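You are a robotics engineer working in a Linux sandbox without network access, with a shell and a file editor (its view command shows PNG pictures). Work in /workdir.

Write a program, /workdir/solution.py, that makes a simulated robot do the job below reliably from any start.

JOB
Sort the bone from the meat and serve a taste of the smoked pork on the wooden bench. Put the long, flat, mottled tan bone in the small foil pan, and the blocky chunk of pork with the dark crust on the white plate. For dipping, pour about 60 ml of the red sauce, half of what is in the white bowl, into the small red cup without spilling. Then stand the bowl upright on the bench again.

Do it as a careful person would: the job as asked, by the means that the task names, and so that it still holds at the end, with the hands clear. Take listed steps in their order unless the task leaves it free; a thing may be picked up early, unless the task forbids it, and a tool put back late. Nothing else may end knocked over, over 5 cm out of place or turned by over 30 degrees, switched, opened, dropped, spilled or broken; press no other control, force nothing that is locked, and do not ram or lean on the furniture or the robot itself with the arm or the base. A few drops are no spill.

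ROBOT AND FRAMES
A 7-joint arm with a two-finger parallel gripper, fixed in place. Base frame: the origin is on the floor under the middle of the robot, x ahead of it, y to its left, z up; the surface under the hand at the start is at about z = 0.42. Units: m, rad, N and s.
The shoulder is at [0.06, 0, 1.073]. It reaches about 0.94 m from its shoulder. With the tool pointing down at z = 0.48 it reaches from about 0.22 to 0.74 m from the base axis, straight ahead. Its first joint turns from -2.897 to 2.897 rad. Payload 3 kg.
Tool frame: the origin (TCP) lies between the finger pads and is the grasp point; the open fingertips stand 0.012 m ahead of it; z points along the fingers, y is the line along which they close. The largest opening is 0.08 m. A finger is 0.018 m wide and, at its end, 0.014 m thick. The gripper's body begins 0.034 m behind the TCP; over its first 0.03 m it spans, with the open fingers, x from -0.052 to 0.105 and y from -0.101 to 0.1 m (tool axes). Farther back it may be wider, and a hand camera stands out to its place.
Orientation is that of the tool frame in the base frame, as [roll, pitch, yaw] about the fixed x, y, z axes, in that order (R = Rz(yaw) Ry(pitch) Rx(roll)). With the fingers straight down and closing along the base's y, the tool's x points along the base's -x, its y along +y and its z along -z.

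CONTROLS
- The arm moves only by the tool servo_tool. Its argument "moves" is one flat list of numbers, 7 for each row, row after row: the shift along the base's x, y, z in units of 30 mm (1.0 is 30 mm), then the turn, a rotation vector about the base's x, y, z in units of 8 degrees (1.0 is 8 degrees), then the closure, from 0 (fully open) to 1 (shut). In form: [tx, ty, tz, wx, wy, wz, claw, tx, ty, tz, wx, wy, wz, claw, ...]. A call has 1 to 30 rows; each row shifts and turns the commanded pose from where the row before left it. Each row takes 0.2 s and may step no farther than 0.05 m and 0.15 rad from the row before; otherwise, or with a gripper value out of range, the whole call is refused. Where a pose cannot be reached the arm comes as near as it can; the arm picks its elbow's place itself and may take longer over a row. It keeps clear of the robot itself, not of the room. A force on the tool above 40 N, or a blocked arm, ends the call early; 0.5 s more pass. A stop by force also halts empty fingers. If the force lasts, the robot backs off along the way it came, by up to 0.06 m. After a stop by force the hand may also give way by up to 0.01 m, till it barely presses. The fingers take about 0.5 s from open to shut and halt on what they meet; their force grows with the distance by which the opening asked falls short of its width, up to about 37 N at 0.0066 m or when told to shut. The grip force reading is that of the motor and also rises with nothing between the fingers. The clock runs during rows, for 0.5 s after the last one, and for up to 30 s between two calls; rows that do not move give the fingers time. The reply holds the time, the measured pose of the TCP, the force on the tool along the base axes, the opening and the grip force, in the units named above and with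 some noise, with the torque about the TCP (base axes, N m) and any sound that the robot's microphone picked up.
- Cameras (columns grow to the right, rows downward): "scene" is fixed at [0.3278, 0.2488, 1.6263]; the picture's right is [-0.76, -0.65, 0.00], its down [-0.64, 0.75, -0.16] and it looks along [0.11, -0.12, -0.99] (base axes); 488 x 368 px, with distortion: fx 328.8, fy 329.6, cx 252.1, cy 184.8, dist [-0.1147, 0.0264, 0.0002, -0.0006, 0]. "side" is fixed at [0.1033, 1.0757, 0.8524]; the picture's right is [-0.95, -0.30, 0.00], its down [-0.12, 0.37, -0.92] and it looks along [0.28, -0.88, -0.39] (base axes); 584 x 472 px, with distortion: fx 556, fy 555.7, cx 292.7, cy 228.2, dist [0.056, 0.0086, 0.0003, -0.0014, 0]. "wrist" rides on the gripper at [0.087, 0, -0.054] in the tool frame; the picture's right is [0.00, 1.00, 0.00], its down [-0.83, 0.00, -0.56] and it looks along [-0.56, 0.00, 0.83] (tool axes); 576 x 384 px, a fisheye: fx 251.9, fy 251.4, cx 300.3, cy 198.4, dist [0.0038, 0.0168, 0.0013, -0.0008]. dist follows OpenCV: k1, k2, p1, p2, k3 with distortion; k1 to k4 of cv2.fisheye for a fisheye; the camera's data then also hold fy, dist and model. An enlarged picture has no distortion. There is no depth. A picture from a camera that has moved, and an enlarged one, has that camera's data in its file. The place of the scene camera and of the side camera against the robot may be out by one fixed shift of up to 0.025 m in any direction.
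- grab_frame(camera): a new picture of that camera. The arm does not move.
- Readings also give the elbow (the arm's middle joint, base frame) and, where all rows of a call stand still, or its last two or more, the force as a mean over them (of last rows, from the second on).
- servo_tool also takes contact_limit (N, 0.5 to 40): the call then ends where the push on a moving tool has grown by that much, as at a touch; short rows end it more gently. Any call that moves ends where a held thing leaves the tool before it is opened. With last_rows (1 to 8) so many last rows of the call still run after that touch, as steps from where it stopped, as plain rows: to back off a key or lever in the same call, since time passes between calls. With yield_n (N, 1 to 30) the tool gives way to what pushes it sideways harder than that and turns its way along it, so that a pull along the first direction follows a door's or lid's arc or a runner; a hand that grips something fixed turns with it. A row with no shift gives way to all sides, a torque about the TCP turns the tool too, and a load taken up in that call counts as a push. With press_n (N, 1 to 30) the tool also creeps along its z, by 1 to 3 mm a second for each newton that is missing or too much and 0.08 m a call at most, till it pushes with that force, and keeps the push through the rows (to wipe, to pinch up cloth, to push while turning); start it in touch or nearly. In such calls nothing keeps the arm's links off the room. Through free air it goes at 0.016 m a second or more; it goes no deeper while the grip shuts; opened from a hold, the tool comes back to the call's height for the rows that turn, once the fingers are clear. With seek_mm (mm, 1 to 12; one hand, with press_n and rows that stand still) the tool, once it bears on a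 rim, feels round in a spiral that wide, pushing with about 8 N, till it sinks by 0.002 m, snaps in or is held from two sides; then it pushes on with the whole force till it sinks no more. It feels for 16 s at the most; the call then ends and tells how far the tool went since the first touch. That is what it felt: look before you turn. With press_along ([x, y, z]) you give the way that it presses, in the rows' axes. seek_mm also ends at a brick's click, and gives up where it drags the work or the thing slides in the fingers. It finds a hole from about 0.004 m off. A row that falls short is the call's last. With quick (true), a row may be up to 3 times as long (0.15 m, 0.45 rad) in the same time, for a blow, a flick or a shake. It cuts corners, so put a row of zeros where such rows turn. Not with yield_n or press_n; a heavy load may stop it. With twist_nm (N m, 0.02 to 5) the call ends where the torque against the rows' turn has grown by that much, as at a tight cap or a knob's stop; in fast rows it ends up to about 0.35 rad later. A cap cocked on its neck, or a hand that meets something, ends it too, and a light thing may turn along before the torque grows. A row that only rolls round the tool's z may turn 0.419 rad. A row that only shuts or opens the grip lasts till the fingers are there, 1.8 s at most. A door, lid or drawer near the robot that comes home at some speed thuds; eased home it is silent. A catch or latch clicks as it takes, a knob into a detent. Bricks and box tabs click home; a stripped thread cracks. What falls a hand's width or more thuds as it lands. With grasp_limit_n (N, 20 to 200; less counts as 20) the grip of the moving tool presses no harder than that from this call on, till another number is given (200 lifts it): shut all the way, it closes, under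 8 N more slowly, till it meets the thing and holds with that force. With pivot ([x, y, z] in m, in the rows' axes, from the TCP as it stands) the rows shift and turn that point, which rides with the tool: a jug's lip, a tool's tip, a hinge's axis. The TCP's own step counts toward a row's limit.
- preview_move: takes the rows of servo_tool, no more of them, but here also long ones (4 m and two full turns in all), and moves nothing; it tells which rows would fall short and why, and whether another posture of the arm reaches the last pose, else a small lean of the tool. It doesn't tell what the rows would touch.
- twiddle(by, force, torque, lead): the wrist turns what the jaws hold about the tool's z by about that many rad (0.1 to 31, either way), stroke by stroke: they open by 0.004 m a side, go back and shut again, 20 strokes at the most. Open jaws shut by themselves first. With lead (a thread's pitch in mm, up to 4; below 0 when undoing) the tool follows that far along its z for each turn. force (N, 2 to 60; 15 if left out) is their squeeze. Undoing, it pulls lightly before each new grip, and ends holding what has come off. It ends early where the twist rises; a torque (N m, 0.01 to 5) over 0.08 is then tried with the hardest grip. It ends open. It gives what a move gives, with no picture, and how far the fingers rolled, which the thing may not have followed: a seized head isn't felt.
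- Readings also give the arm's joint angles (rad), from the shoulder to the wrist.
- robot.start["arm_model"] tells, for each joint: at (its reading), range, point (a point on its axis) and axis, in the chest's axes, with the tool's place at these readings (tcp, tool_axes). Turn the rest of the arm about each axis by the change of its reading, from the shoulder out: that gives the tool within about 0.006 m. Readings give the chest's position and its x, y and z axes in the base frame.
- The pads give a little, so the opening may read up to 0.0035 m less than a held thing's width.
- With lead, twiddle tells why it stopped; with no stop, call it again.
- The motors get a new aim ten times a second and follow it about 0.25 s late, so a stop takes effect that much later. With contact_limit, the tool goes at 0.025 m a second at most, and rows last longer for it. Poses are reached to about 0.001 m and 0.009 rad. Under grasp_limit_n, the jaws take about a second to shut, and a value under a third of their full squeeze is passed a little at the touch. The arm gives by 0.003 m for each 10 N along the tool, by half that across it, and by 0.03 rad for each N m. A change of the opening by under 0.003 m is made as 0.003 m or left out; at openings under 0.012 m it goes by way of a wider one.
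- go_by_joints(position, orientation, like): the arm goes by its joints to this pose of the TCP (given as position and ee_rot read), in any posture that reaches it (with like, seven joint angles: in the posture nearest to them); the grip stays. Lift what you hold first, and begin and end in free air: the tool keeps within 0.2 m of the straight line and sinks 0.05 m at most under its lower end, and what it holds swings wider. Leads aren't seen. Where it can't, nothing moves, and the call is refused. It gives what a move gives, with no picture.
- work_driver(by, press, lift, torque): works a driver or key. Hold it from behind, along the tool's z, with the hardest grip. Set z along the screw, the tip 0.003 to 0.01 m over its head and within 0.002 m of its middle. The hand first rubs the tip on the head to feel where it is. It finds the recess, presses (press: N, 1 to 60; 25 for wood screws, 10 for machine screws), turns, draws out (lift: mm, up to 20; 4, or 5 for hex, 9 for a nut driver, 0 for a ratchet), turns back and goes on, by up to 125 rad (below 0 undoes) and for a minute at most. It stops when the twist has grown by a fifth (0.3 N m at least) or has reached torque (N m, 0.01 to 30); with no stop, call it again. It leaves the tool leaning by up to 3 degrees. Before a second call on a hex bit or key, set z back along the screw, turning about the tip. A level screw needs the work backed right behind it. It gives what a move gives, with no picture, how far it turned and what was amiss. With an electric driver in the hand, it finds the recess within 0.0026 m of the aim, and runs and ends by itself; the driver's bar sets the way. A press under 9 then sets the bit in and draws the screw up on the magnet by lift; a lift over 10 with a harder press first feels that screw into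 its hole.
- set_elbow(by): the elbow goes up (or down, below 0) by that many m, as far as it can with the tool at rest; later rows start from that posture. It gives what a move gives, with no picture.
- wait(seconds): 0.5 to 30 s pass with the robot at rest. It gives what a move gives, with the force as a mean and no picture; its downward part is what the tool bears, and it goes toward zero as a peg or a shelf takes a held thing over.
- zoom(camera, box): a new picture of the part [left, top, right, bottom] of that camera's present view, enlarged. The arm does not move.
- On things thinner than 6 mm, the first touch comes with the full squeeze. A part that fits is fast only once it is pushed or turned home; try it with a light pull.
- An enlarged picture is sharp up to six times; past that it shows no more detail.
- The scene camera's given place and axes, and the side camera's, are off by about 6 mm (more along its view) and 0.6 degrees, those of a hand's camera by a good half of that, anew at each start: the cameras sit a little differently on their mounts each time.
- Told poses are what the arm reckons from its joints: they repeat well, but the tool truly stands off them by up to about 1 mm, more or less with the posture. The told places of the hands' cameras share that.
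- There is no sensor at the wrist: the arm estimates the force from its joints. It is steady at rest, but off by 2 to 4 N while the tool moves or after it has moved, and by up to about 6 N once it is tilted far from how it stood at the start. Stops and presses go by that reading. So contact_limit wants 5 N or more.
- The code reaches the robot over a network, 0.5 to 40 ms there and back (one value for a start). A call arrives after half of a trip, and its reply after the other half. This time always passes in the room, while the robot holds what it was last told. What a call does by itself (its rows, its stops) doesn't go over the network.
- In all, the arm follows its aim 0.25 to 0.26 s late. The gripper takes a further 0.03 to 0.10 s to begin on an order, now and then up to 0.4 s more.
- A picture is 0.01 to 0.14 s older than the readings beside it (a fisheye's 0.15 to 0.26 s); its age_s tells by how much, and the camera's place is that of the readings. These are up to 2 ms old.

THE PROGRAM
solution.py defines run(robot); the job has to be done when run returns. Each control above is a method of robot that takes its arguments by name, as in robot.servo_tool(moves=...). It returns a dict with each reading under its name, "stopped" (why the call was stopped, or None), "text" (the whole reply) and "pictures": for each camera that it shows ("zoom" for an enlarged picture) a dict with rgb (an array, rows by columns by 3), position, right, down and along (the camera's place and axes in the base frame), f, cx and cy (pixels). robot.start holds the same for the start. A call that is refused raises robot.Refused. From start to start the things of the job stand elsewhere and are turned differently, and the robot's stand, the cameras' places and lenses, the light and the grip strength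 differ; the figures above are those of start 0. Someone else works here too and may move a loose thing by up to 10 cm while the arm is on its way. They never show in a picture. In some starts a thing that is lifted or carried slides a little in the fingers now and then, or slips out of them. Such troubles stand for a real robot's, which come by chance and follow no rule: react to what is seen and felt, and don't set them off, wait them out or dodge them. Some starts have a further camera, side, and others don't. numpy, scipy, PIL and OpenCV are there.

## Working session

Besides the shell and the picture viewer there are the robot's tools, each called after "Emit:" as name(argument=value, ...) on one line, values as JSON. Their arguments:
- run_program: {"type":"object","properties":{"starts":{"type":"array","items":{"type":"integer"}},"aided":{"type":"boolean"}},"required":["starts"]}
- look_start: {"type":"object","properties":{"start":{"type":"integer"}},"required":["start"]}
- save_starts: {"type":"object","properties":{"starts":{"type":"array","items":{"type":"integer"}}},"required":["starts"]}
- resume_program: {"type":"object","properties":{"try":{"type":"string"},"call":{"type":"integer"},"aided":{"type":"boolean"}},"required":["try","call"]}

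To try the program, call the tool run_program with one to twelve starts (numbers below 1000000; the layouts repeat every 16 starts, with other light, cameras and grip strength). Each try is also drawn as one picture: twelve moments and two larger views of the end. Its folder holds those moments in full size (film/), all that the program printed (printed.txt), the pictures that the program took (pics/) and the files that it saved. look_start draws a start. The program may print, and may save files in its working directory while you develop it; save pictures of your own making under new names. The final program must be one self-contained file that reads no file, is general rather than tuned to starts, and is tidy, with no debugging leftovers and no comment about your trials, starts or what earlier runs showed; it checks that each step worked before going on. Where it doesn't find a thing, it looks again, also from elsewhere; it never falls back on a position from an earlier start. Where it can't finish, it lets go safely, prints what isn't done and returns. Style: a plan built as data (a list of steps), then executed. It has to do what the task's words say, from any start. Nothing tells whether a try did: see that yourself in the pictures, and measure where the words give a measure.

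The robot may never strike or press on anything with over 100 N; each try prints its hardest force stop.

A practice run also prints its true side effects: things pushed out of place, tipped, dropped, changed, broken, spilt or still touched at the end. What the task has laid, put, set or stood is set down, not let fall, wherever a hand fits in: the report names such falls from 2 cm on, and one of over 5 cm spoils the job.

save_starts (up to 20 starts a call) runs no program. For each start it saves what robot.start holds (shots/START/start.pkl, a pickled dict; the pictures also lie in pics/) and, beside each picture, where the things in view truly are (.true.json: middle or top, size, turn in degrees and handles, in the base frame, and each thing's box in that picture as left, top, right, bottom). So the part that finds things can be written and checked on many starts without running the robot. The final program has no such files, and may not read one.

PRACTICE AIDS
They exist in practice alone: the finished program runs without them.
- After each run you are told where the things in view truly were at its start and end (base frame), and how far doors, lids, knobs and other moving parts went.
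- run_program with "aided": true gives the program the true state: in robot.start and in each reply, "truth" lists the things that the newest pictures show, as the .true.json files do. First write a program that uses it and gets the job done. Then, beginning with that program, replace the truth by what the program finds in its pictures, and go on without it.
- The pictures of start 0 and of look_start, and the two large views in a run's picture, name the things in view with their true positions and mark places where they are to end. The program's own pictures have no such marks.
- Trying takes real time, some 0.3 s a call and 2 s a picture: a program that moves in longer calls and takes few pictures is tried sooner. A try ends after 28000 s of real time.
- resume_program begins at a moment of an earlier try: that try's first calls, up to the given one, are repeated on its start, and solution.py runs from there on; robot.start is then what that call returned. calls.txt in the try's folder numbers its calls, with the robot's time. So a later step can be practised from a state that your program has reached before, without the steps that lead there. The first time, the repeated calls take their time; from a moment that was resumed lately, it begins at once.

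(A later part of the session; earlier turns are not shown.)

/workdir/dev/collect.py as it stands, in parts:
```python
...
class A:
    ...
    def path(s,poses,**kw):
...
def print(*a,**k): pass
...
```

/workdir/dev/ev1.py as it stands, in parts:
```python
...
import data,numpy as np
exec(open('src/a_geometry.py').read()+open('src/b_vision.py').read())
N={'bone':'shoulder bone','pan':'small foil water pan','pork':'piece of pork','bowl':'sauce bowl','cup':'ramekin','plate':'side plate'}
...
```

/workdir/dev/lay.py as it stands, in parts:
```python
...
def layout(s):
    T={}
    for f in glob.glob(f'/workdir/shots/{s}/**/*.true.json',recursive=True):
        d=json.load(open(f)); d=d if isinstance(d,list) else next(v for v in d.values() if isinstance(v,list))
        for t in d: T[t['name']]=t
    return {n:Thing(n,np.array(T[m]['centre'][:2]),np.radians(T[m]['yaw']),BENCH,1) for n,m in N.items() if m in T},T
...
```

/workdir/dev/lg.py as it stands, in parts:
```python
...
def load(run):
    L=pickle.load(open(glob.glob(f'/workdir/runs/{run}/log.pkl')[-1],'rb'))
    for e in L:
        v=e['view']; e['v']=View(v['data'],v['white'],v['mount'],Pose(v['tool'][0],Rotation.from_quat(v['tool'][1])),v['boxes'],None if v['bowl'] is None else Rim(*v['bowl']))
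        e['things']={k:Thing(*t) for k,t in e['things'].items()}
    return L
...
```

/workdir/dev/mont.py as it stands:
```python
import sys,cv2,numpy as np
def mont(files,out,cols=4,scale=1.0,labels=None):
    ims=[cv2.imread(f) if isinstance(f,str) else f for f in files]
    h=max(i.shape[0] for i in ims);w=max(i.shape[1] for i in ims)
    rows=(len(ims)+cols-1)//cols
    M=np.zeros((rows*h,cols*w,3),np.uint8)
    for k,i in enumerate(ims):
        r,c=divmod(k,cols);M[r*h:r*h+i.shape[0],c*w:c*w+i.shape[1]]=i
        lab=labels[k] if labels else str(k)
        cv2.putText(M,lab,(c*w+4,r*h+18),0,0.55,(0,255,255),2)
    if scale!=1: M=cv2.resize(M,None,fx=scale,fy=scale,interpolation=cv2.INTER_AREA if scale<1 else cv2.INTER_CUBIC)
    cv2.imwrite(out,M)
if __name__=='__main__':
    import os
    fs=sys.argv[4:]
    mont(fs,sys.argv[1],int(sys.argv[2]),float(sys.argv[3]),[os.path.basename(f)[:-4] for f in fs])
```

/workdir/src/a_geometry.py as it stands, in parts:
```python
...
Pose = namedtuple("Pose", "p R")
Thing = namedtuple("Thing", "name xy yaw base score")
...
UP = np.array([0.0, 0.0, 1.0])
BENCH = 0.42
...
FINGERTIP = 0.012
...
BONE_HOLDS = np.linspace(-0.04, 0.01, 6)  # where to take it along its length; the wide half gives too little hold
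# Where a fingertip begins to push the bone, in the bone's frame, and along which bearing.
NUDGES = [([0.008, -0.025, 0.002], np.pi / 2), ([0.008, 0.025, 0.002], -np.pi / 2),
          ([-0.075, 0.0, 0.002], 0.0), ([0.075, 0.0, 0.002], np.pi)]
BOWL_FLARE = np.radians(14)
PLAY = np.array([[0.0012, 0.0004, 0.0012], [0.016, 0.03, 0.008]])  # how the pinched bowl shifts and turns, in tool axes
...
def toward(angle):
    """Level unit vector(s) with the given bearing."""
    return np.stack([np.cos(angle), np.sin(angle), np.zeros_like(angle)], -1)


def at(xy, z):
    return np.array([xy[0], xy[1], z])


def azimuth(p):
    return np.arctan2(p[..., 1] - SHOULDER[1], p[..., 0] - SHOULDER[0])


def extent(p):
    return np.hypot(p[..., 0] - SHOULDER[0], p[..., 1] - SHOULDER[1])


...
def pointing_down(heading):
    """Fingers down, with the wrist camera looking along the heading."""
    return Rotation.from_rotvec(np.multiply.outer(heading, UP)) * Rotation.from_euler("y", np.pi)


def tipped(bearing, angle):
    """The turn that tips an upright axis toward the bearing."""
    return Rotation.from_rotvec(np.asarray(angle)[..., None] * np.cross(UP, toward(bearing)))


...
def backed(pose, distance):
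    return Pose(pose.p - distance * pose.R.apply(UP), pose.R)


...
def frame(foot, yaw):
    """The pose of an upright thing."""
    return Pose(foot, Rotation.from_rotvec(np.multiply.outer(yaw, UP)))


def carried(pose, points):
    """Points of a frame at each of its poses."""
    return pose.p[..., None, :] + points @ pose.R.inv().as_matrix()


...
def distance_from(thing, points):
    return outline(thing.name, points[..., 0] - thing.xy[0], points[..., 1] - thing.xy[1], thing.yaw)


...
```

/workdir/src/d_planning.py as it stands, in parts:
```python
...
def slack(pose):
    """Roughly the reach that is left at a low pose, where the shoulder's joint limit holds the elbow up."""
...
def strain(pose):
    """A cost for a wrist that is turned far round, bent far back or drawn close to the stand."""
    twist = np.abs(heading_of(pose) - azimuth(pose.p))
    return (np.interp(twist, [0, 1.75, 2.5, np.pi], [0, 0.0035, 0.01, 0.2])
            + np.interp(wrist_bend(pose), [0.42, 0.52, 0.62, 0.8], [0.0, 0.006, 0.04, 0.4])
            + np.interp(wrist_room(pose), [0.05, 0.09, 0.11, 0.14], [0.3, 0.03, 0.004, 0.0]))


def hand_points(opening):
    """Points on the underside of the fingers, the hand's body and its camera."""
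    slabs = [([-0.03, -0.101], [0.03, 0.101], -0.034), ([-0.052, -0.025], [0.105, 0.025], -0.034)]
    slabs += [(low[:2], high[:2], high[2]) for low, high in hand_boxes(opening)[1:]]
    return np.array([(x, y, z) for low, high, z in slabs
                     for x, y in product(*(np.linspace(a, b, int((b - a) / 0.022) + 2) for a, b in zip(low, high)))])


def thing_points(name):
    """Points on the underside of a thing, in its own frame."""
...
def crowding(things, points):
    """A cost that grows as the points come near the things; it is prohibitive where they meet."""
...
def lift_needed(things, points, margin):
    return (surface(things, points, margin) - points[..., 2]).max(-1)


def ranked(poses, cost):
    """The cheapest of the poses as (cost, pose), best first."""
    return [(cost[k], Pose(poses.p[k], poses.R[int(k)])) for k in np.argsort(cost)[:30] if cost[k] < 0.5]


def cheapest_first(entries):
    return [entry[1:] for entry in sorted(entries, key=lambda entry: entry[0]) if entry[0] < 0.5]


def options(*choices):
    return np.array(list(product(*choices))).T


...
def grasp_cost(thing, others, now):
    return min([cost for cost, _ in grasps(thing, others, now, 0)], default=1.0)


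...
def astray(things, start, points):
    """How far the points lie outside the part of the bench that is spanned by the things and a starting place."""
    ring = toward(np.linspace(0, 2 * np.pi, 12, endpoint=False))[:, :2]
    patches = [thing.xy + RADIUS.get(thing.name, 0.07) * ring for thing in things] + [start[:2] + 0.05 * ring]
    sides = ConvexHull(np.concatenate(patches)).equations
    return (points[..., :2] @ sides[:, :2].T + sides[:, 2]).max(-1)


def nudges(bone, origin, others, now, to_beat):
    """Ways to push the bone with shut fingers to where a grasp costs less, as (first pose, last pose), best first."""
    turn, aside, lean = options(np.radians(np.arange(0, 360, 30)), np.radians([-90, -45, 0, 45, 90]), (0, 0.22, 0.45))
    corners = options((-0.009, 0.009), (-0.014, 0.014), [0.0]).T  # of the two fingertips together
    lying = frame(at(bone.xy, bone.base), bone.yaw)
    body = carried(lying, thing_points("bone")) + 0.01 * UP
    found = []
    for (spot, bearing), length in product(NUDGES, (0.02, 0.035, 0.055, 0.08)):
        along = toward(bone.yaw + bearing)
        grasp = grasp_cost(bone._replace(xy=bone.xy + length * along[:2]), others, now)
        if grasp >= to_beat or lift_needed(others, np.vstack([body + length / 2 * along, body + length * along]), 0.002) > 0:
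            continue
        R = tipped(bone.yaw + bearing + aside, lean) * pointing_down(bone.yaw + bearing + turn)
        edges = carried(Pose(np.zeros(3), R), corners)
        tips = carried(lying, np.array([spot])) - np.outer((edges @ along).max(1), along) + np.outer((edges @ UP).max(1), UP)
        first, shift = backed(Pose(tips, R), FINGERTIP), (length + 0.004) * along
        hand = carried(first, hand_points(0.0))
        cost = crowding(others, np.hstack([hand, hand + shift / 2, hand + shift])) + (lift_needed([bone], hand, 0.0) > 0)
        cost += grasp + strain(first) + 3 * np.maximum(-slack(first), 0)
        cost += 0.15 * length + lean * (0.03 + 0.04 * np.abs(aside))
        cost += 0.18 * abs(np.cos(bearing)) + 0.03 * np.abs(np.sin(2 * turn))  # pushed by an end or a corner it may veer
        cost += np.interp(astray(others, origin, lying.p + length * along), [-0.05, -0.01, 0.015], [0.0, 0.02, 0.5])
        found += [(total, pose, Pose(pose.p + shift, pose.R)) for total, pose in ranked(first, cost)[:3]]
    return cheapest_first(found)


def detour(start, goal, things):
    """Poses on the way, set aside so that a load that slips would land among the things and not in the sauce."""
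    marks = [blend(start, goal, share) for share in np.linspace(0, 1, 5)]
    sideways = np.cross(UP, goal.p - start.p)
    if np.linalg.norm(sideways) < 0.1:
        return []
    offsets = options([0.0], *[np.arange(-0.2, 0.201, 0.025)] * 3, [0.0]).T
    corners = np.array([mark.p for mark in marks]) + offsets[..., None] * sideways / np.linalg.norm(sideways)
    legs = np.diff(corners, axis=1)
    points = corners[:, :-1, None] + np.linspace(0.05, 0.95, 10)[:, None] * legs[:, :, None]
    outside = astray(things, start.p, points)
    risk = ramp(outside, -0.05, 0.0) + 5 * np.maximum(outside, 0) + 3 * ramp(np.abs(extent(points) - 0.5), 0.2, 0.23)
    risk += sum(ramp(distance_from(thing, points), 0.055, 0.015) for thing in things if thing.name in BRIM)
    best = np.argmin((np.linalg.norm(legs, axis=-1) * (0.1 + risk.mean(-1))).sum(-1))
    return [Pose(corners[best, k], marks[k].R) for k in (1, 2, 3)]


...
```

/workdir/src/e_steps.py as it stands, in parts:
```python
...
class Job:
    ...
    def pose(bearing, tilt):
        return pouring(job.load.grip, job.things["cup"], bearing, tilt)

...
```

View /workdir/runs/066_start146/film.png

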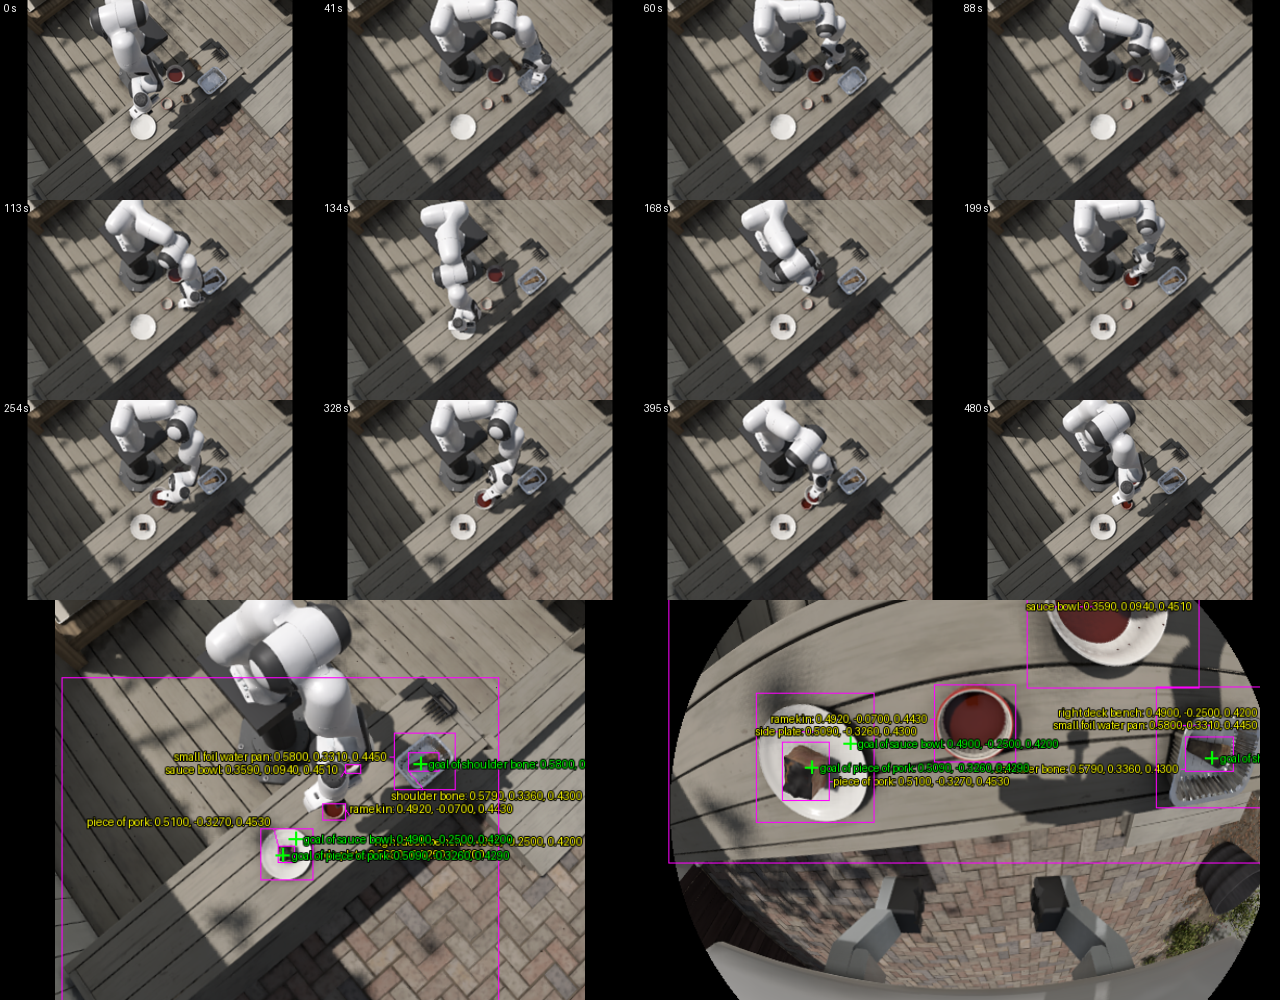

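View /workdir/runs/066_start148/film.png

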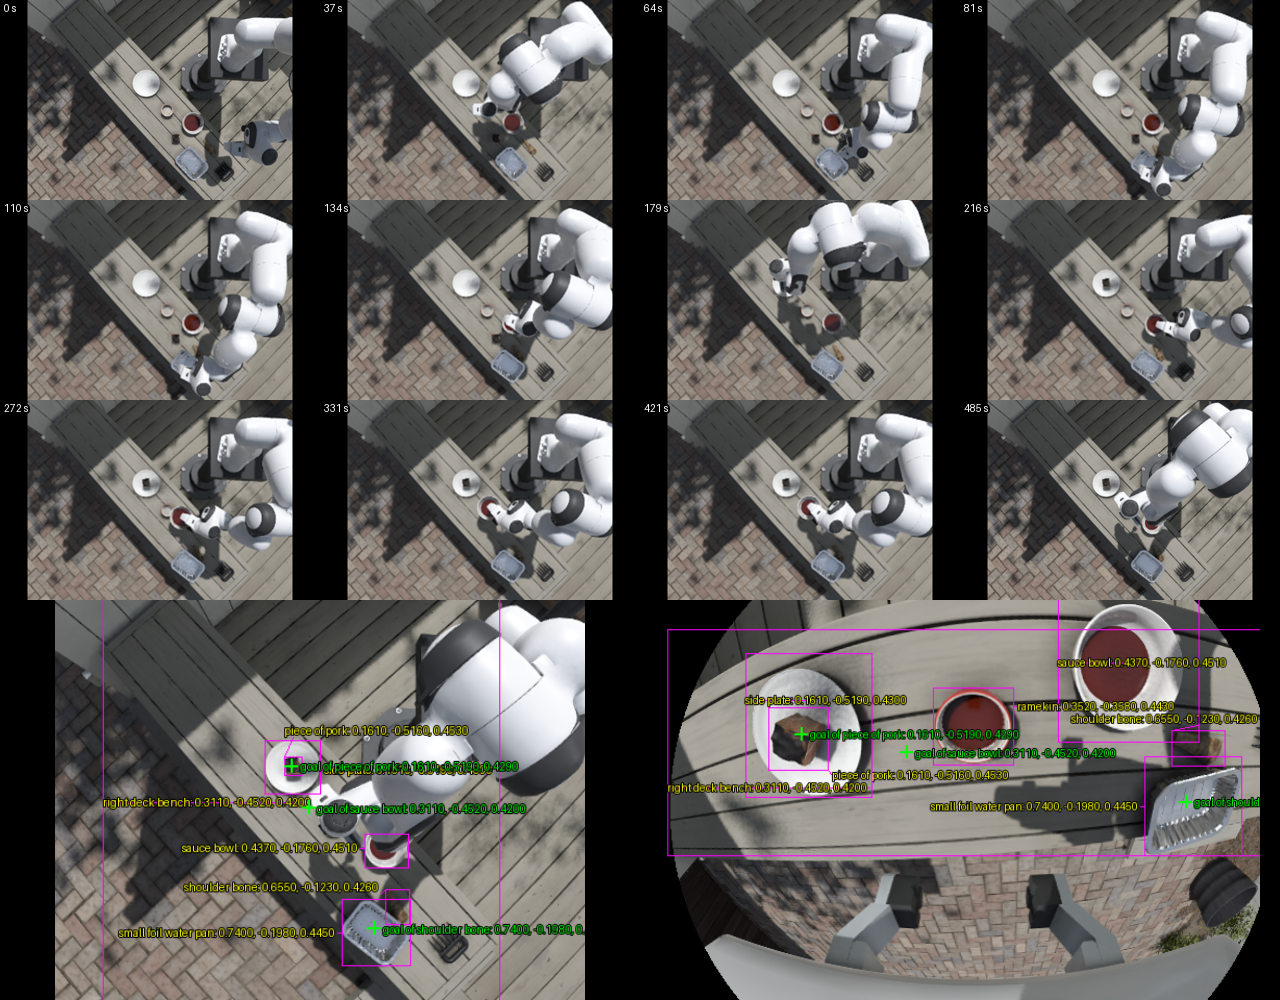

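```bash
cd /workdir; cat dev/lg.py | head -40; ls runs/066_start146; cut -c1-220 runs/066_start146/calls.txt | sed -n 95,175p
```

```text
import pickle,glob,sys,numpy as np,cv2
sys.path.insert(0,'/workdir/dev')
from mont import mont
exec('\n'.join(open(f).read() for f in sorted(glob.glob('/workdir/src/*.py'))))
N={'bone':'shoulder bone','pan':'small foil water pan','pork':'piece of pork','bowl':'sauce bowl','cup':'ramekin','plate':'side plate'}
def load(run):
    L=pickle.load(open(glob.glob(f'/workdir/runs/{run}/log.pkl')[-1],'rb'))
    for e in L:
        v=e['view']; e['v']=View(v['data'],v['white'],v['mount'],Pose(v['tool'][0],Rotation.from_quat(v['tool'][1])),v['boxes'],None if v['bowl'] is None else Rim(*v['bowl']))
        e['things']={k:Thing(*t) for k,t in e['things'].items()}
    return L
def show(L,idx,out='/workdir/view/a.png',cols=3,scale=1):
    mont([L[i]['v'].data['rgb'][:,:,::-1].copy() for i in idx],out,cols,scale,[str(i) for i in idx])
if __name__=='__main__':
    L=load(sys.argv[1]); show(L,[int(x) for x in sys.argv[4:]],cols=int(sys.argv[2]),scale=float(sys.argv[3]))
calls.txt
film
film.png
pics
printed.txt
solution.py
95 168.3 s servo_tool
96 171.7 s servo_tool
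97 171.7 s grab_frame
98 177.9 s servo_tool
99 179.9 s wait
100 182.4 s servo_tool
101 182.4 s grab_frame
102 185.2 s servo_tool
103 185.2 s grab_frame
104 189.0 s servo_tool
105 189.0 s grab_frame
106 190.4 s servo_tool
107 190.4 s grab_frame
108 191.6 s servo_tool
109 191.6 s grab_frame
110 192.7 s servo_tool
111 193.0 s preview_move
112 195.1 s servo_tool
113 195.1 s grab_frame
114 195.2 s grab_frame
115 199.3 s servo_tool
116 199.3 s grab_frame
117 200.9 s servo_tool
118 204.1 s servo_tool
119 207.2 s servo_tool
120 207.2 s grab_frame
121 214.7 s servo_tool
122 215.4 s servo_tool
123 221.9 s servo_tool
124 228.4 s servo_tool
125 234.9 s servo_tool
126 241.4 s servo_tool
127 246.9 s servo_tool
128 246.9 s grab_frame
129 247.0 s grab_frame
130 248.0 s preview_move
131 254.5 s servo_tool
132 261.0 s servo_tool
133 267.5 s servo_tool
134 271.0 s servo_tool
135 271.0 s grab_frame
136 278.4 s servo_tool
137 281.4 s servo_tool
138 281.4 s grab_frame
139 284.9 s servo_tool
140 284.9 s grab_frame
141 287.9 s servo_tool
142 287.9 s grab_frame
143 290.9 s servo_tool
144 290.9 s grab_frame
145 293.6 s servo_tool
146 293.6 s grab_frame
147 295.6 s servo_tool
148 300.1 s wait
149 305.6 s servo_tool
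150 312.1 s servo_tool
151 315.0 s servo_tool
152 321.5 s servo_tool
153 328.2 s servo_tool
154 334.7 s servo_tool
155 336.6 s servo_tool
156 336.6 s grab_frame
157 336.7 s zoom
158 337.0 s grab_frame
159 337.8 s preview_move
160 344.3 s servo_tool
161 350.8 s servo_tool
162 357.3 s servo_tool
163 358.6 s servo_tool
164 358.6 s grab_frame
165 366.0 s servo_tool
166 368.9 s servo_tool
167 368.9 s grab_frame
168 374.2 s servo_tool
169 374.2 s grab_frame
170 376.8 s servo_tool
171 376.8 s grab_frame
172 379.4 s servo_tool
173 379.4 s grab_frame
174 382.1 s servo_tool
175 382.1 s grab_frame
```

```bash
cd /workdir; grep -l -E "bowl slipped|bowl is sliding" runs/*/printed.txt | while read f; do echo "$f: $(grep -E 'bowl slipped|sliding|left the tool|About|Not done' $f | tr '\n' ' ' | cut -c1-330)"; done; echo; cat dev/slips.py dev/slides.py dev/exp_drag.py; cat runs/066_start146/printed.txt; sed -n 175,210p runs/066_start146/calls.txt; ls runs/066_start146/pics | tail -20
```

```text
runs/008_start19/printed.txt: Trying to x: the bowl slipped out of the fingers. Not done: x. 
runs/048_start113/printed.txt: Trying to put the pork on the plate: a move was stopped in row 5: the held thing left the tool. Trying to put the pork on the plate: a move was stopped in row 5: the held thing left the tool. Trying to put the pork on the plate: a move was stopped in row 4: the held thing left the tool. While letting go: the bowl slipped out of 
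runs/048_start117/printed.txt: Trying to pour the sauce and stand the bowl: the bowl is sliding out of the fingers. About 57 ml of sauce are in the cup. 
runs/056_start119/printed.txt: Trying to pour the sauce and stand the bowl: a move was stopped in row 19: the held thing left the tool. While letting go: a move was stopped in row 10: the held thing left the tool. While letting go: the bowl slipped out of the fingers. About 57 ml of sauce are in the cup and 45 ml in the bowl. 
runs/066_start146/printed.txt: Trying to pour the sauce and stand the bowl: a move was stopped in row 26: the held thing left the tool. While letting go: the bowl slipped out of the fingers. About 54 ml of sauce are in the cup and 37 ml in the bowl. Not done: pour without spilling. 

import sys,re,glob,pickle,numpy as np
for f in sorted(glob.glob('runs/*/log.txt')):
    L=open(f).read().split('\n')
    idx=[i for i,l in enumerate(L) if 'left the tool' in l and l.startswith('   #')]
    if not idx: continue
    try: log=pickle.load(open(f.replace('.txt','.pkl'),'rb'))
    except Exception: continue
    for i in idx:
        m=re.match(r'   #(\d+) t(\S+) n(\d+) p(\[.*?\]) e(\[.*?\])',L[i]); n=int(m[1]); p=np.array(eval(m[4]))
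        step=[l for l in L[:i] if '==' in l][-1]
        name='shoulder bone' if 'bone' in step else 'piece of pork' if 'pork' in step else None
        if name!='shoulder bone': continue
        prev=[l for l in L[:i] if l.startswith('   #')][-1]; q=re.match(r'   #(\d+) t(\S+) n(\d+) p(\[.*?\]) e(\[.*?\]).*gap(\S+)',prev)
        before=[e for e in log if e['call']<n][-1]['truth'].get(name); after=[e for e in log if e['call']>n]
        if not before or len(after)<2: continue
        a=after[1]['truth'][name]
        g=np.array(eval(q[4])); yaw=np.radians(before['yaw'])
        al=(g[:2]-before['centre'][:2])@[np.cos(yaw),np.sin(yaw)]
        print(f[5:16],n,step.split()[2][:4],re.search(r'row \d+',L[i])[0],'of',m[3],f"z{p[2]:.3f} from z{g[2]:.3f} gap{q[6]} al{al*1e3:.0f} e{q[5]} | flew {np.round((np.array(a['centre'][:2])-before['centre'][:2])*1e3)} dyaw {(a['yaw']-before['yaw']+180)%360-180:.0f} tilt {before['tilt']}->{a['tilt']}")
import sys,glob,pickle,numpy as np
from scipy.spatial.transform import Rotation
for f in sorted(sum((glob.glob(f'runs/{a}*/log.pkl') for a in sys.argv[1:]),[])):
    L=pickle.load(open(f,'rb')); last=None; t0=None; out=[]
    for i,e in enumerate(L):
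        if e['view']['bowl'] is None: last=None; continue
        t=e['truth'].get('sauce bowl'); p,q=e['view']['tool']; c=Rotation.from_quat(q).inv().apply(np.array(t['centre'])-p)*1e3
        if last is None: t0=e['t']
        elif np.linalg.norm(c-last)>2.5: out.append(f"[{lt-t0:.0f}-{e['t']-t0:.0f}s {np.round(c-last).astype(int)} tilt{t['tilt']}]")
        last=c; lt=e['t']
    if out: print(f.split('/')[1],*out)

# ======== experiment: leave the bone where it cannot be taken, then do the bone step
def _jam(job,rng):
    arm=job.arm
    bench=[t for t in _T.values() if 'bench' in t['name']][0]
    claw=[t for t in _T.values() if t['name'] not in _N.values() and 'bench' not in t['name']]
    for attempt in range(5):
        bone=job.things['bone']; others=job.others('bone')
        if not grasps(bone,others,arm.pose,0): print('jammed by',min(others,key=lambda t:distance_from(t,bone.xy)).name,round(min(distance_from(t,bone.xy) for t in others)*1e3)); job.origins['bone']=bone.xy; return
        found=[]
        turn,pitch=options(np.arange(4)*np.pi/2,(-0.2,0,0.2))
        R=pointing_down(bone.yaw+turn)*Rotation.from_rotvec(np.outer(pitch,[0,1.,0]))
        lying=frame(at(bone.xy,BENCH),bone.yaw); body=carried(lying,thing_points('bone'))
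        for (spot,bearing),length in product(NUDGES,np.arange(0.02,0.2,0.01)):
            along=toward(bone.yaw+bearing); b=bone._replace(xy=bone.xy+length*along[:2])
            if abs(b.xy[0]-bench['top'][0])>0.15 or not 0.33<extent(b.xy)<0.65: continue
            if any(np.linalg.norm(b.xy-t['centre'][:2])<0.13 for t in claw): continue
            if min(distance_from(t,body+s*length*along).min() for t in others for s in (.3,.6,.8,1))<0.016: continue
            if grasps(b,others,arm.pose,0): continue
            tips=carried(lying,np.array([spot]))-np.outer(0.009+0.005*np.abs(np.sin(turn-bearing)),along)
            if any(np.linalg.norm(tips[0,:2]-t['centre'][:2])<0.09 for t in claw): continue
            first=backed(Pose(tips+np.outer(0.009*np.abs(np.sin(pitch)),UP),R),FINGERTIP); shift=(length+0.004)*along
            cost=crowding(others,np.hstack([carried(first,hand_points(0.0))+s*shift for s in (0,.25,.5,.75,1)]))+strain(first)+.03*np.abs(pitch)+0.1*abs(np.cos(bearing))+rng.uniform(0,.1)
            found+=[(c,p,Pose(p.p+shift,p.R),b) for c,p in ranked(first,cost)[:1]]
        for first,last,b in cheapest_first(found):
            way=way_to(job,hover(first,FINGERTIP))
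            if arm.reaches(way+[first,last]): break
        else: print('no jam'); return
        arm.move(*way); arm.fingers(0.0); arm.touch(first,8) or arm.touch(last,8)
        arm.move(hover(arm.pose,FINGERTIP)); arm.fingers(OPEN)
        job.things['bone']=b; inspect(job,'bone')
        print('jam',np.round((b.xy-bone.xy)*1e3),'went',np.round((job.things['bone'].xy-bone.xy)*1e3),'turned',round(np.degrees(wrap(job.things['bone'].yaw-bone.yaw))))
_sb=make_room
def make_room(job):
    b=job.things['bone']; _say('ROOM'); _sb(job); a=job.things['bone']
    w=grasps(a,job.others('bone'),job.arm.pose,0)
    if a is not b: print('pushed',np.round((a.xy-b.xy)*1e3),round(np.degrees(wrap(a.yaw-b.yaw))),round(w[0][0],3) if w else None)
def _exp(robot):
    job=Job(robot); _J[0]=job
    survey(job); calibrate(job); look_around(job,'bone',0.3)
    rng=np.random.default_rng(int(abs(robot.start['pictures']['wrist']['f'])*1000))
    _jam(job,rng)
    print(carry_out(job,*PLAN[1]))
_run=_exp
Trying to pour the sauce and stand the bowl: a move was stopped in row 26: the held thing left the tool.
While letting go: the bowl slipped out of the fingers.
About 54 ml of sauce are in the cup and 37 ml in the bowl.
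Not done: pour without spilling.
175 382.1 s grab_frame
176 383.9 s servo_tool
177 388.4 s wait
178 394.9 s servo_tool
179 396.0 s servo_tool
180 402.5 s servo_tool
181 405.2 s servo_tool
182 411.7 s servo_tool
183 418.2 s servo_tool
184 424.7 s servo_tool
185 426.6 s servo_tool
186 426.6 s grab_frame
187 426.7 s zoom
188 427.9 s servo_tool
189 434.4 s servo_tool
190 440.9 s servo_tool
191 447.4 s servo_tool
192 453.9 s servo_tool
193 457.0 s servo_tool
194 457.0 s grab_frame
195 458.9 s servo_tool
196 458.9 s preview_move
197 465.5 s servo_tool
198 467.4 s servo_tool
199 470.3 s servo_tool
200 471.8 s servo_tool
201 472.9 s servo_tool
202 475.4 s servo_tool
203 475.4 s grab_frame
204 475.4 s zoom
205 478.0 s servo_tool
206 478.0 s grab_frame
207 478.1 s zoom
208 479.8 s servo_tool
206_wrist.json
206_wrist.png
208_wrist.json
208_wrist.png
210_wrist.json
210_wrist.png
223_wrist.json
223_wrist.png
224_zoom.json
224_zoom.png
232_wrist.json
232_wrist.png
242_wrist.json
242_wrist.png
243_zoom.json
243_zoom.png
245_wrist.json
245_wrist.png
246_zoom.json
246_zoom.png
```

```bash
cd /workdir; cat dev/lay.py dev/off.py | head -80; sed -n 20,75p runs/066_start148/calls.txt | tr '\n' ';'; ls runs/066_start148/pics | head -70 | grep png | tr '\n' ' '
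```

```text
import sys,time; sys.path.insert(0,'/workdir/dev')
from off import *
N={'bone':'shoulder bone','pan':'small foil water pan','pork':'piece of pork','bowl':'sauce bowl','cup':'ramekin','plate':'side plate'}
def layout(s):
    T={}
    for f in glob.glob(f'/workdir/shots/{s}/**/*.true.json',recursive=True):
        d=json.load(open(f)); d=d if isinstance(d,list) else next(v for v in d.values() if isinstance(v,list))
        for t in d: T[t['name']]=t
    return {n:Thing(n,np.array(T[m]['centre'][:2]),np.radians(T[m]['yaw']),BENCH,1) for n,m in N.items() if m in T},T
if __name__=='__main__':
  for s in range(16):
    th,_=layout(s)
    if 'bone' not in th: print(s,'?'); continue
    b=th['bone']; now=Pose(at(b.xy,.6),pointing_down(azimuth(b.xy)))
    w=grasps(b,[t for n,t in th.items() if n!='bone'],now,0)
    print(s,len(th),np.round(b.xy,2),round(w[0][0],3),np.round(w[0][1].R.as_euler('xyz'),2),round(float((w[0][1].p[:2]-b.xy)@toward(b.yaw)[:2]),3))
import json,glob,sys,numpy as np,cv2
from PIL import Image
exec('\n'.join(open(f).read() for f in sorted(glob.glob('/workdir/src/*.py'))))
def pic(run,n,cam='wrist'):
    d=json.load(open(f'/workdir/runs/{run}/pics/{n:03d}_{cam}.json'))
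    for k in ('position','right','down','along'): d[k]=np.array(d[k])
    d['rgb']=np.array(Image.open(f'/workdir/runs/{run}/pics/{n:03d}_{cam}.png').convert('RGB')); return d
def toolof(d):
    C=np.array([[0,1,0],[-0.83,0,-0.56],[-0.56,0,0.83]],float); C/=np.linalg.norm(C,axis=1)[:,None]
    R=Rotation.from_matrix(np.stack([d['right'],d['down'],d['along']],1)@C)
    return Pose(d['position']-R.apply([0.087,0,-0.054]),R)
def viewof(run,n,white,gap=0.08,mount=np.zeros(3)):
    d=pic(run,n); return View(d,white,mount,toolof(d),list(hand_boxes(gap)))
20 41.5 s grab_frame;21 44.5 s servo_tool;22 44.5 s grab_frame;23 47.1 s preview_move;24 50.1 s servo_tool;25 50.1 s grab_frame;26 50.9 s grab_frame;27 52.7 s servo_tool;28 58.7 s servo_tool;29 58.7 s grab_frame;30 60.8 s servo_tool;31 64.2 s servo_tool;32 65.9 s servo_tool;33 66.0 s preview_move;34 68.3 s servo_tool;35 70.3 s wait;36 74.1 s servo_tool;37 74.1 s grab_frame;38 76.4 s servo_tool;39 76.4 s grab_frame;40 78.3 s servo_tool;41 78.4 s grab_frame;42 81.5 s wait;43 83.0 s servo_tool;44 83.0 s grab_frame;45 85.3 s servo_tool;46 85.3 s grab_frame;47 88.5 s wait;48 90.2 s servo_tool;49 90.2 s grab_frame;50 92.7 s servo_tool;51 92.8 s grab_frame;52 95.9 s wait;53 97.6 s servo_tool;54 97.6 s grab_frame;55 100.1 s servo_tool;56 100.2 s grab_frame;57 103.3 s wait;58 104.8 s servo_tool;59 104.8 s grab_frame;60 107.2 s servo_tool;61 107.2 s grab_frame;62 110.3 s wait;63 112.1 s servo_tool;64 112.1 s grab_frame;65 114.6 s servo_tool;66 114.6 s grab_frame;67 117.7 s wait;68 119.5 s servo_tool;69 119.5 s grab_frame;70 122.0 s servo_tool;71 122.0 s grab_frame;72 125.2 s wait;73 127.5 s servo_tool;74 127.5 s grab_frame;75 130.5 s servo_tool;000_scene.png 000_side.png 000_wrist.png 003_wrist.png 006_wrist.png 008_wrist.png 011_wrist.png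 013_wrist.png 014_zoom.png 016_wrist.png 017_zoom.png 020_wrist.png 021_zoom.png 023_wrist.png 026_wrist.png 030_wrist.png 031_wrist.png 035_wrist.png 045_wrist.png 048_wrist.png 050_wrist.png 054_wrist.png 056_wrist.png 060_wrist.png 062_wrist.png 066_wrist.png 068_wrist.png 072_wrist.png 074_wrist.png 078_wrist.png 080_wrist.png 084_wrist.png 086_wrist.png 090_wrist.png 092_wrist.png 
```

```bash
cd /workdir; python3 dev/mont.py view/a.png 2 1.1 runs/066_start148/pics/{035,045,048,050}_wrist.png
cat > /tmp/q.py <<'P'
import sys; sys.path.insert(0,'/workdir/dev')
from lay import *
th,_=layout(4)
for yaw in (31,211):
  b=th['bone']._replace(xy=np.array([.655,-.123]),yaw=np.radians(yaw)); th['pan']=th['pan']._replace(xy=np.array([.74,-.198]),yaw=np.radians(-126))
  oth=[t for n,t in th.items() if n!='bone']; now=Pose(at(b.xy,.6),pointing_down(azimuth(b.xy)))
  body=carried(frame(at(b.xy,BENCH),b.yaw),thing_points('bone'))
  print(yaw,np.round(distance_from(th['pan'],body)*1e3),grasp_cost(b,oth,now),len(nudges(b,th['bone'].xy,oth,now,.5)))
P
python3 /tmp/q.py
```

```text
31 [ 51.  65.  35.  56.  19.  47.   3.  38. -11.  27.] 1.0 0
211 [15.  1. 31. 10. 47. 19. 63. 28. 77. 39.] 1.0 0
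```

View /workdir/view/a.png

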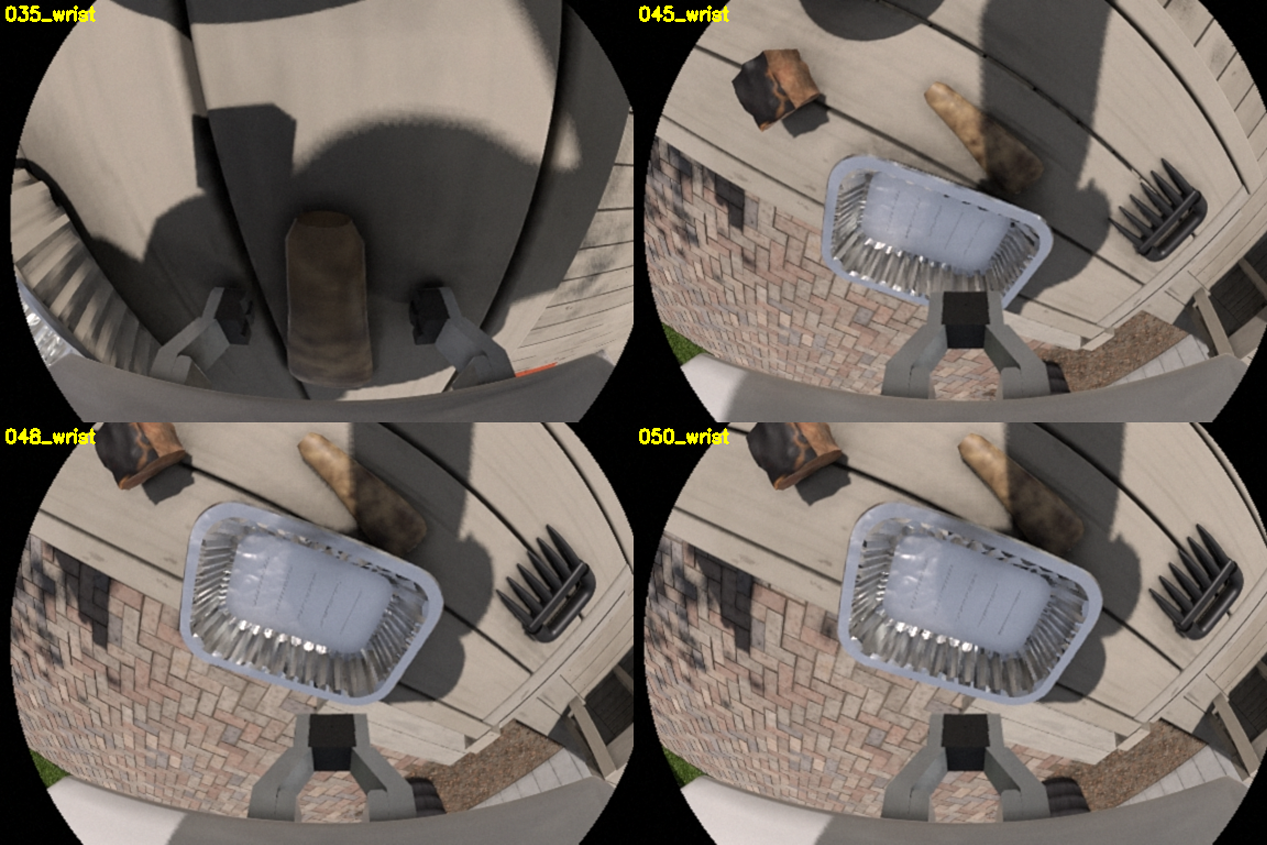

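```bash
cd /workdir; for f in runs/*/printed.txt; do if grep -q -E "bone slipped" $f; then echo "$f: $(grep -c 'bone slipped' $f) | $(grep -E 'Not done|job is done' $f | cut -c1-100) | $(grep -E 'bone.*(no way|not to be|not found)|no way.*bone' $f | head -1 | cut -c1-120)"; fi; done; echo; grep -l "Not done" runs/04[6-9]*/printed.txt runs/05*/printed.txt runs/06*/printed.txt | while read f; do echo "$f: $(grep 'Not done' $f | cut -c1-150)"; done; ls runs | wc -l
```

```text
runs/009_start33/printed.txt: 1 | Not done: put the bone in the foil pan. | 
runs/009_start35/printed.txt: 3 | Not done: put the bone in the foil pan. | Trying to put the bone in the foil pan: no way to take the bone is clear and in reach.
runs/009_start36/printed.txt: 4 | Not done: put the bone in the foil pan. | 
runs/009_start37/printed.txt: 1 | The job is done. | 
runs/019_start33/printed.txt: 1 | The job is done. | 
runs/023_start64/printed.txt: 1 | The job is done. | 
runs/024_start71/printed.txt: 1 | The job is done. | 
runs/028_start70/printed.txt: 2 | Not done: pour the sauce and stand the bowl. | 
runs/039_start70/printed.txt: 1 | The job is done. | 
runs/039_start79/printed.txt: 1 | The job is done. | 
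runs/039_start88/printed.txt: 2 | The job is done. | 
runs/043_start83/printed.txt: 1 | Not done: put the pork on the plate. | 
runs/043_start87/printed.txt: 1 | The job is done. | 
runs/047_start97/printed.txt: 3 | The job is done. | 
runs/048_start110/printed.txt: 1 | The job is done. | 
runs/057_start126/printed.txt: 1 | The job is done. | 
runs/057_start130/printed.txt: 1 | Not done: put the bone in the foil pan. | Trying to put the bone in the foil pan: no way to take the bone is clear and in reach.
runs/059_start121/printed.txt: 1 |  | 
runs/059_start124/printed.txt: 1 |  | 
runs/060_start144/printed.txt: 1 | The job is done. | 
runs/061_start124/printed.txt: 4 |  | Trying to put the bone in the foil pan: no way to take the bone is clear and in reach.
runs/063_start141/printed.txt: 2 | Not done: put the bone in the foil pan. | Trying to put the bone in the foil pan: no way to push the bone into the open is clear and in reach.
runs/064_start112/printed.txt: 1 |  | 
runs/064_start119/printed.txt: 1 |  | 
runs/064_start126/printed.txt: 3 |  | 
runs/064_start134/printed.txt: 1 |  | 
runs/065_start119/printed.txt: 2 |  | 
runs/065_start134/printed.txt: 2 |  | 
runs/066_start148/printed.txt: 1 | Not done: put the bone in the foil pan. | Trying to put the bone in the foil pan: no way to push the bone into the open is clear and in reach.

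runs/057_start124/printed.txt: Not done: put the pork on the plate.
runs/057_start130/printed.txt: Not done: put the bone in the foil pan.
runs/060_start141/printed.txt: Not done: put the bone in the foil pan.
runs/063_start141/printed.txt: Not done: put the bone in the foil pan.
runs/066_start146/printed.txt: Not done: pour without spilling.
runs/066_start148/printed.txt: Not done: put the bone in the foil pan.
252
```

```bash
cd /workdir; ls -d runs/06[1-3]*; for d in runs/061_* runs/062_*; do echo "== $d"; grep -v "^ *#" $d/printed.txt | cut -c1-160 | head -14; done; d=$(ls -d runs/061_* | head -1); grep -n -A28 -E "^def (make_room|shift_bone|drag)" $d/solution.py | head -70
```

```text
runs/061_start118
runs/061_start124
runs/061_start126
runs/061_start141
runs/062_start115
runs/062_start116
runs/062_start118
runs/062_start120
runs/062_start124
runs/062_start126
runs/062_start127
runs/062_start141
runs/063_start141
== runs/061_start118
jam [  34. -131.] went [  34. -127.] turned 0 bowl 0
slid [-1. 14.] -10 11
True
== runs/061_start124
jam [ 58. -73.] went [ 58. -70.] turned 0 pan 0
slid [-31.  16.] 0 21
Trying to put the bone in the foil pan: the fingers did not close on the bone.
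slid [-3. -1.] -2 0
Trying to put the bone in the foil pan: no way to take the bone is clear and in reach.
slid [-15.   4.] 0 16
Trying to put the bone in the foil pan: the bone slipped out of the fingers.
Trying to put the bone in the foil pan: the bone slipped out of the fingers.
slid [  0. -27.] 0 11
Trying to put the bone in the foil pan: a move was stopped in row 7: the held thing left the tool.
While letting go: the bone slipped out of the fingers.
Trying to put the bone in the foil pan: a move was stopped in row 3: the held thing left the tool.
While letting go: the bone slipped out of the fingers.
True
== runs/061_start126
jam [-20. -97.] went [-19. -92.] turned 6 bowl 0
Trying to put the bone in the foil pan: the fingers did not close on the bone.
slid [0. 0.] 0 0
Trying to put the bone in the foil pan: no way to take the bone is clear and in reach.
slid [1. 3.] -2 7
True
== runs/061_start141
jam [ 32. -26.] went [-1.  0.] turned 0 pan 16
True
== runs/062_start115
jam [-48. -14.] went [-48. -14.] turned -2
jammed by bowl 84
pushed [-6. 33.] -6 0.007
True
== runs/062_start116
no jam
True
== runs/062_start118
jam [   0. -130.] went [  -4. -131.] turned -8
jam [ 89. -13.] went [ 82. -11.] turned 0
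jammed by bowl 68
Trying to put the bone in the foil pan: no way to push the bone into the open is clear and in reach.
Trying to put the bone in the foil pan: no way to push the bone into the open is clear and in reach.
Trying to put the bone in the foil pan: no way to push the bone into the open is clear and in reach.
Trying to put the bone in the foil pan: no way to push the bone into the open is clear and in reach.
Trying to put the bone in the foil pan: no way to push the bone into the open is clear and in reach.
Trying to put the bone in the foil pan: no way to push the bone into the open is clear and in reach.
Trying to put the bone in the foil pan: no way to push the bone into the open is clear and in reach.
Trying to put the bone in the foil pan: no way to push the bone into the open is clear and in reach.
False
== runs/062_start120
jam [ -2. -30.] went [ -4. -30.] turned -8
no jam
True
== runs/062_start124
no jam
True
== runs/062_start126
jam [   0. -100.] went [  -2. -101.] turned -8
jammed by bowl 82
pushed [ 4. 31.] 6 0.008
True
== runs/062_start127
jam [ 93. -58.] went [ 92. -55.] turned 0
jammed by bowl 79
pushed [17. 27.] -6 0.017
True
== runs/062_start141
jam [30. -5.] went [28. -3.] turned 6
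no jam
True
```

```bash
cd /workdir; cp -r src /tmp/src_v4; python3 - <<'P'
p='src/d_planning.py'; s=open(p).read()
old=s[s.index('def nudges('):s.index('def detour(')]
new='''def pushed(bone, nudge, length):
    """The bone after a push of some length."""
    spot, bearing, lever = nudge
    yaw = bone.yaw - np.sin(bearing) * np.arctan(length / lever)
    shift = length * toward(bone.yaw + bearing) + spot[0] * (toward(bone.yaw) - toward(yaw))
    return bone._replace(xy=bone.xy + shift[:2], yaw=yaw)


def bumps(bone, others):
    """Whether the bone would meet any of the things at the height of the bench."""
    body = carried(frame(at(bone.xy, bone.base), bone.yaw), thing_points("bone"))
    return any(distance_from(thing, body).min() < 0.002 - OVERHANG.get(thing.name, 0.0) for thing in others)


def nudges(bone, origin, others, now, to_beat):
    """Ways to push the bone with shut fingers to where a grasp costs less, as (first pose, last pose), best first."""
    turn, aside, lean = options(np.radians(np.arange(0, 360, 30)), np.radians([-90, -45, 0, 45, 90]), (0, 0.22, 0.45))
    corners = options((-0.009, 0.009), (-0.014, 0.014), [0.0]).T  # of the two fingertips together
    lying = frame(at(bone.xy, bone.base), bone.yaw)
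    found = []
    for nudge, length in product(NUDGES, (0.02, 0.035, 0.055, 0.08)):
        (spot, bearing, _), after = nudge, pushed(bone, nudge, length)
        grasp = grasp_cost(after, others, now)
        if grasp >= to_beat or bumps(after, others) or bumps(pushed(bone, nudge, length / 2), others):
            continue
        along = toward(bone.yaw + bearing)
        R = tipped(bone.yaw + bearing + aside, lean) * pointing_down(bone.yaw + bearing + turn)
        edges = carried(Pose(np.zeros(3), R), corners)
        tips = carried(lying, np.array([spot])) - np.outer((edges @ along).max(1), along) + np.outer((edges @ UP).max(1), UP)
        first, shift = backed(Pose(tips, R), FINGERTIP), (length + 0.004) * along
        hand = carried(first, hand_points(0.0))
        cost = crowding(others, np.hstack([hand, hand + shift / 2, hand + shift])) + (lift_needed([bone], hand, 0.0) > 0)
        cost += grasp + strain(first) + 3 * np.maximum(-slack(first), 0)
        cost += 0.15 * length + lean * (0.03 + 0.04 * np.abs(aside))
        cost += 2.4 * abs(spot[0]) + 0.03 * np.abs(np.sin(2 * turn))  # pushed by an end or a corner it may veer
        cost += np.interp(astray(others, origin, after.xy), [-0.05, -0.01, 0.015], [0.0, 0.02, 0.5])
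        found += [(total, pose, Pose(pose.p + shift, pose.R)) for total, pose in ranked(first, cost)[:3]]
    return cheapest_first(found)


'''
open(p,'w').write(s.replace(old,new))
p='src/a_geometry.py'; s=open(p).read()
old=s[s.index('# Where a fingertip begins'):s.index('BOWL_FLARE =')]
new='''# Where a fingertip begins to push the bone, in the bone's frame; along which bearing; how far from there it pivots.
NUDGES = [([-0.075, 0.0, 0.002], 0.0, np.inf), ([0.075, 0.0, 0.002], np.pi, np.inf)]
NUDGES += [([along, -side * across, 0.002], side * np.pi / 2, lever) for side in (-1, 1)
           for along, across, lever in ((0.008, 0.025, np.inf), (-0.045, 0.018, 0.085), (0.048, 0.029, -0.085))]
OVERHANG = {"pan": 0.024, "bowl": 0.02}  # how far the bone fits under them
'''
open(p,'w').write(s.replace(old,new))
P
python3 /tmp/q.py
cat > dev/ev15.py <<'P'
import sys; sys.path.insert(0,'/workdir/dev')
from lay import *
from multiprocessing import Pool
import off
def one(s):
    th,_=layout(s); rng=np.random.default_rng(s); out=[]
    oth=[t for n,t in th.items() if n!='bone']; b0=th['bone']; pan=th['pan']
    while len(out)<25:
        xy=b0.xy+rng.uniform(0.2,1)*(pan.xy-b0.xy)+rng.normal(0,0.03,2)
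        b=b0._replace(xy=xy,yaw=rng.uniform(-np.pi,np.pi))
        if not 0.0<distance_from(pan,xy)<0.07 or bumps(b,oth): continue
        now=Pose(at(b.xy,.6),pointing_down(azimuth(b.xy)))
        if grasp_cost(b,oth,now)<.5: out.append((s,'direct',b)); continue
        alln=list(off.NUDGES); off.NUDGES[:]=[n for n in alln if np.isinf(n[2])]
        old=nudges(b,b0.xy,oth,now,.5); off.NUDGES[:]=alln
        out.append((s,'old' if old else 'swing' if nudges(b,b0.xy,oth,now,.5) else 'stuck',b))
    return [(s,k,tuple(b)) for s,k,b in out]
if __name__=='__main__':
    R=sum(Pool(8).map(one,range(16)),[]); import pickle; pickle.dump(R,open('/tmp/land.pkl','wb'))
    print(Counter(k for _,k,_ in R))
P
nproc; time OMP_NUM_THREADS=1 python3 dev/ev15.py
```

```text
31 [ 51.  65.  35.  56.  19.  47.   3.  38. -11.  27.] 1.0 12
211 [15.  1. 31. 10. 47. 19. 63. 28. 77. 39.] 1.0 6
2
Counter({'direct': 200, 'old': 86, 'stuck': 64, 'swing': 50})
real	1m17.442s
user	2m18.383s
sys	0m12.738s
```

```bash
cd /workdir; cat > dev/ev16.py <<'P'
import sys,pickle; sys.path.insert(0,'/workdir/dev')
from lay import *
R=pickle.load(open('/tmp/land.pkl','rb'))
print(Counter(s for s,k,b in R if k=='stuck'))
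ims=[]
for s,k,b in [r for r in R if r[1]=='stuck'][::2][:30]:
    th,_=layout(s); b=Thing(*b); th['bone']=b
    g=np.arange(-.2,.2,.002); P=np.stack(np.broadcast_arrays(b.xy[0]-g[:,None],b.xy[1]-g[None,:]),-1)
    im=np.full((200,200,3),200,np.uint8)
    for n,c in (('bone',(0,120,200)),('pan',(200,120,120)),('bowl',(0,0,200)),('pork',(0,0,60)),('cup',(0,0,255)),('plate',(255,255,255))):
        m=distance_from(th[n],P)<0; im[m]=(im[m]*.3+np.array(c)*.7).astype(np.uint8)
    im[np.abs(extent(P)-.68)<.001]=0
    cv2.putText(im,str(s),(3,15),0,.5,(0,0,0)); im[0]=im[:,0]=0; ims.append(im)
while len(ims)%6: ims.append(ims[0]*0)
cv2.imwrite('view/a.png',np.vstack([np.hstack(ims[i:i+6]) for i in range(0,len(ims),6)]))
P
python3 dev/ev16.py
```

```text
Counter({3: 6, 6: 6, 14: 6, 2: 5, 4: 5, 8: 5, 9: 5, 5: 4, 7: 4, 10: 4, 12: 4, 15: 4, 13: 3, 1: 2, 11: 1})
```

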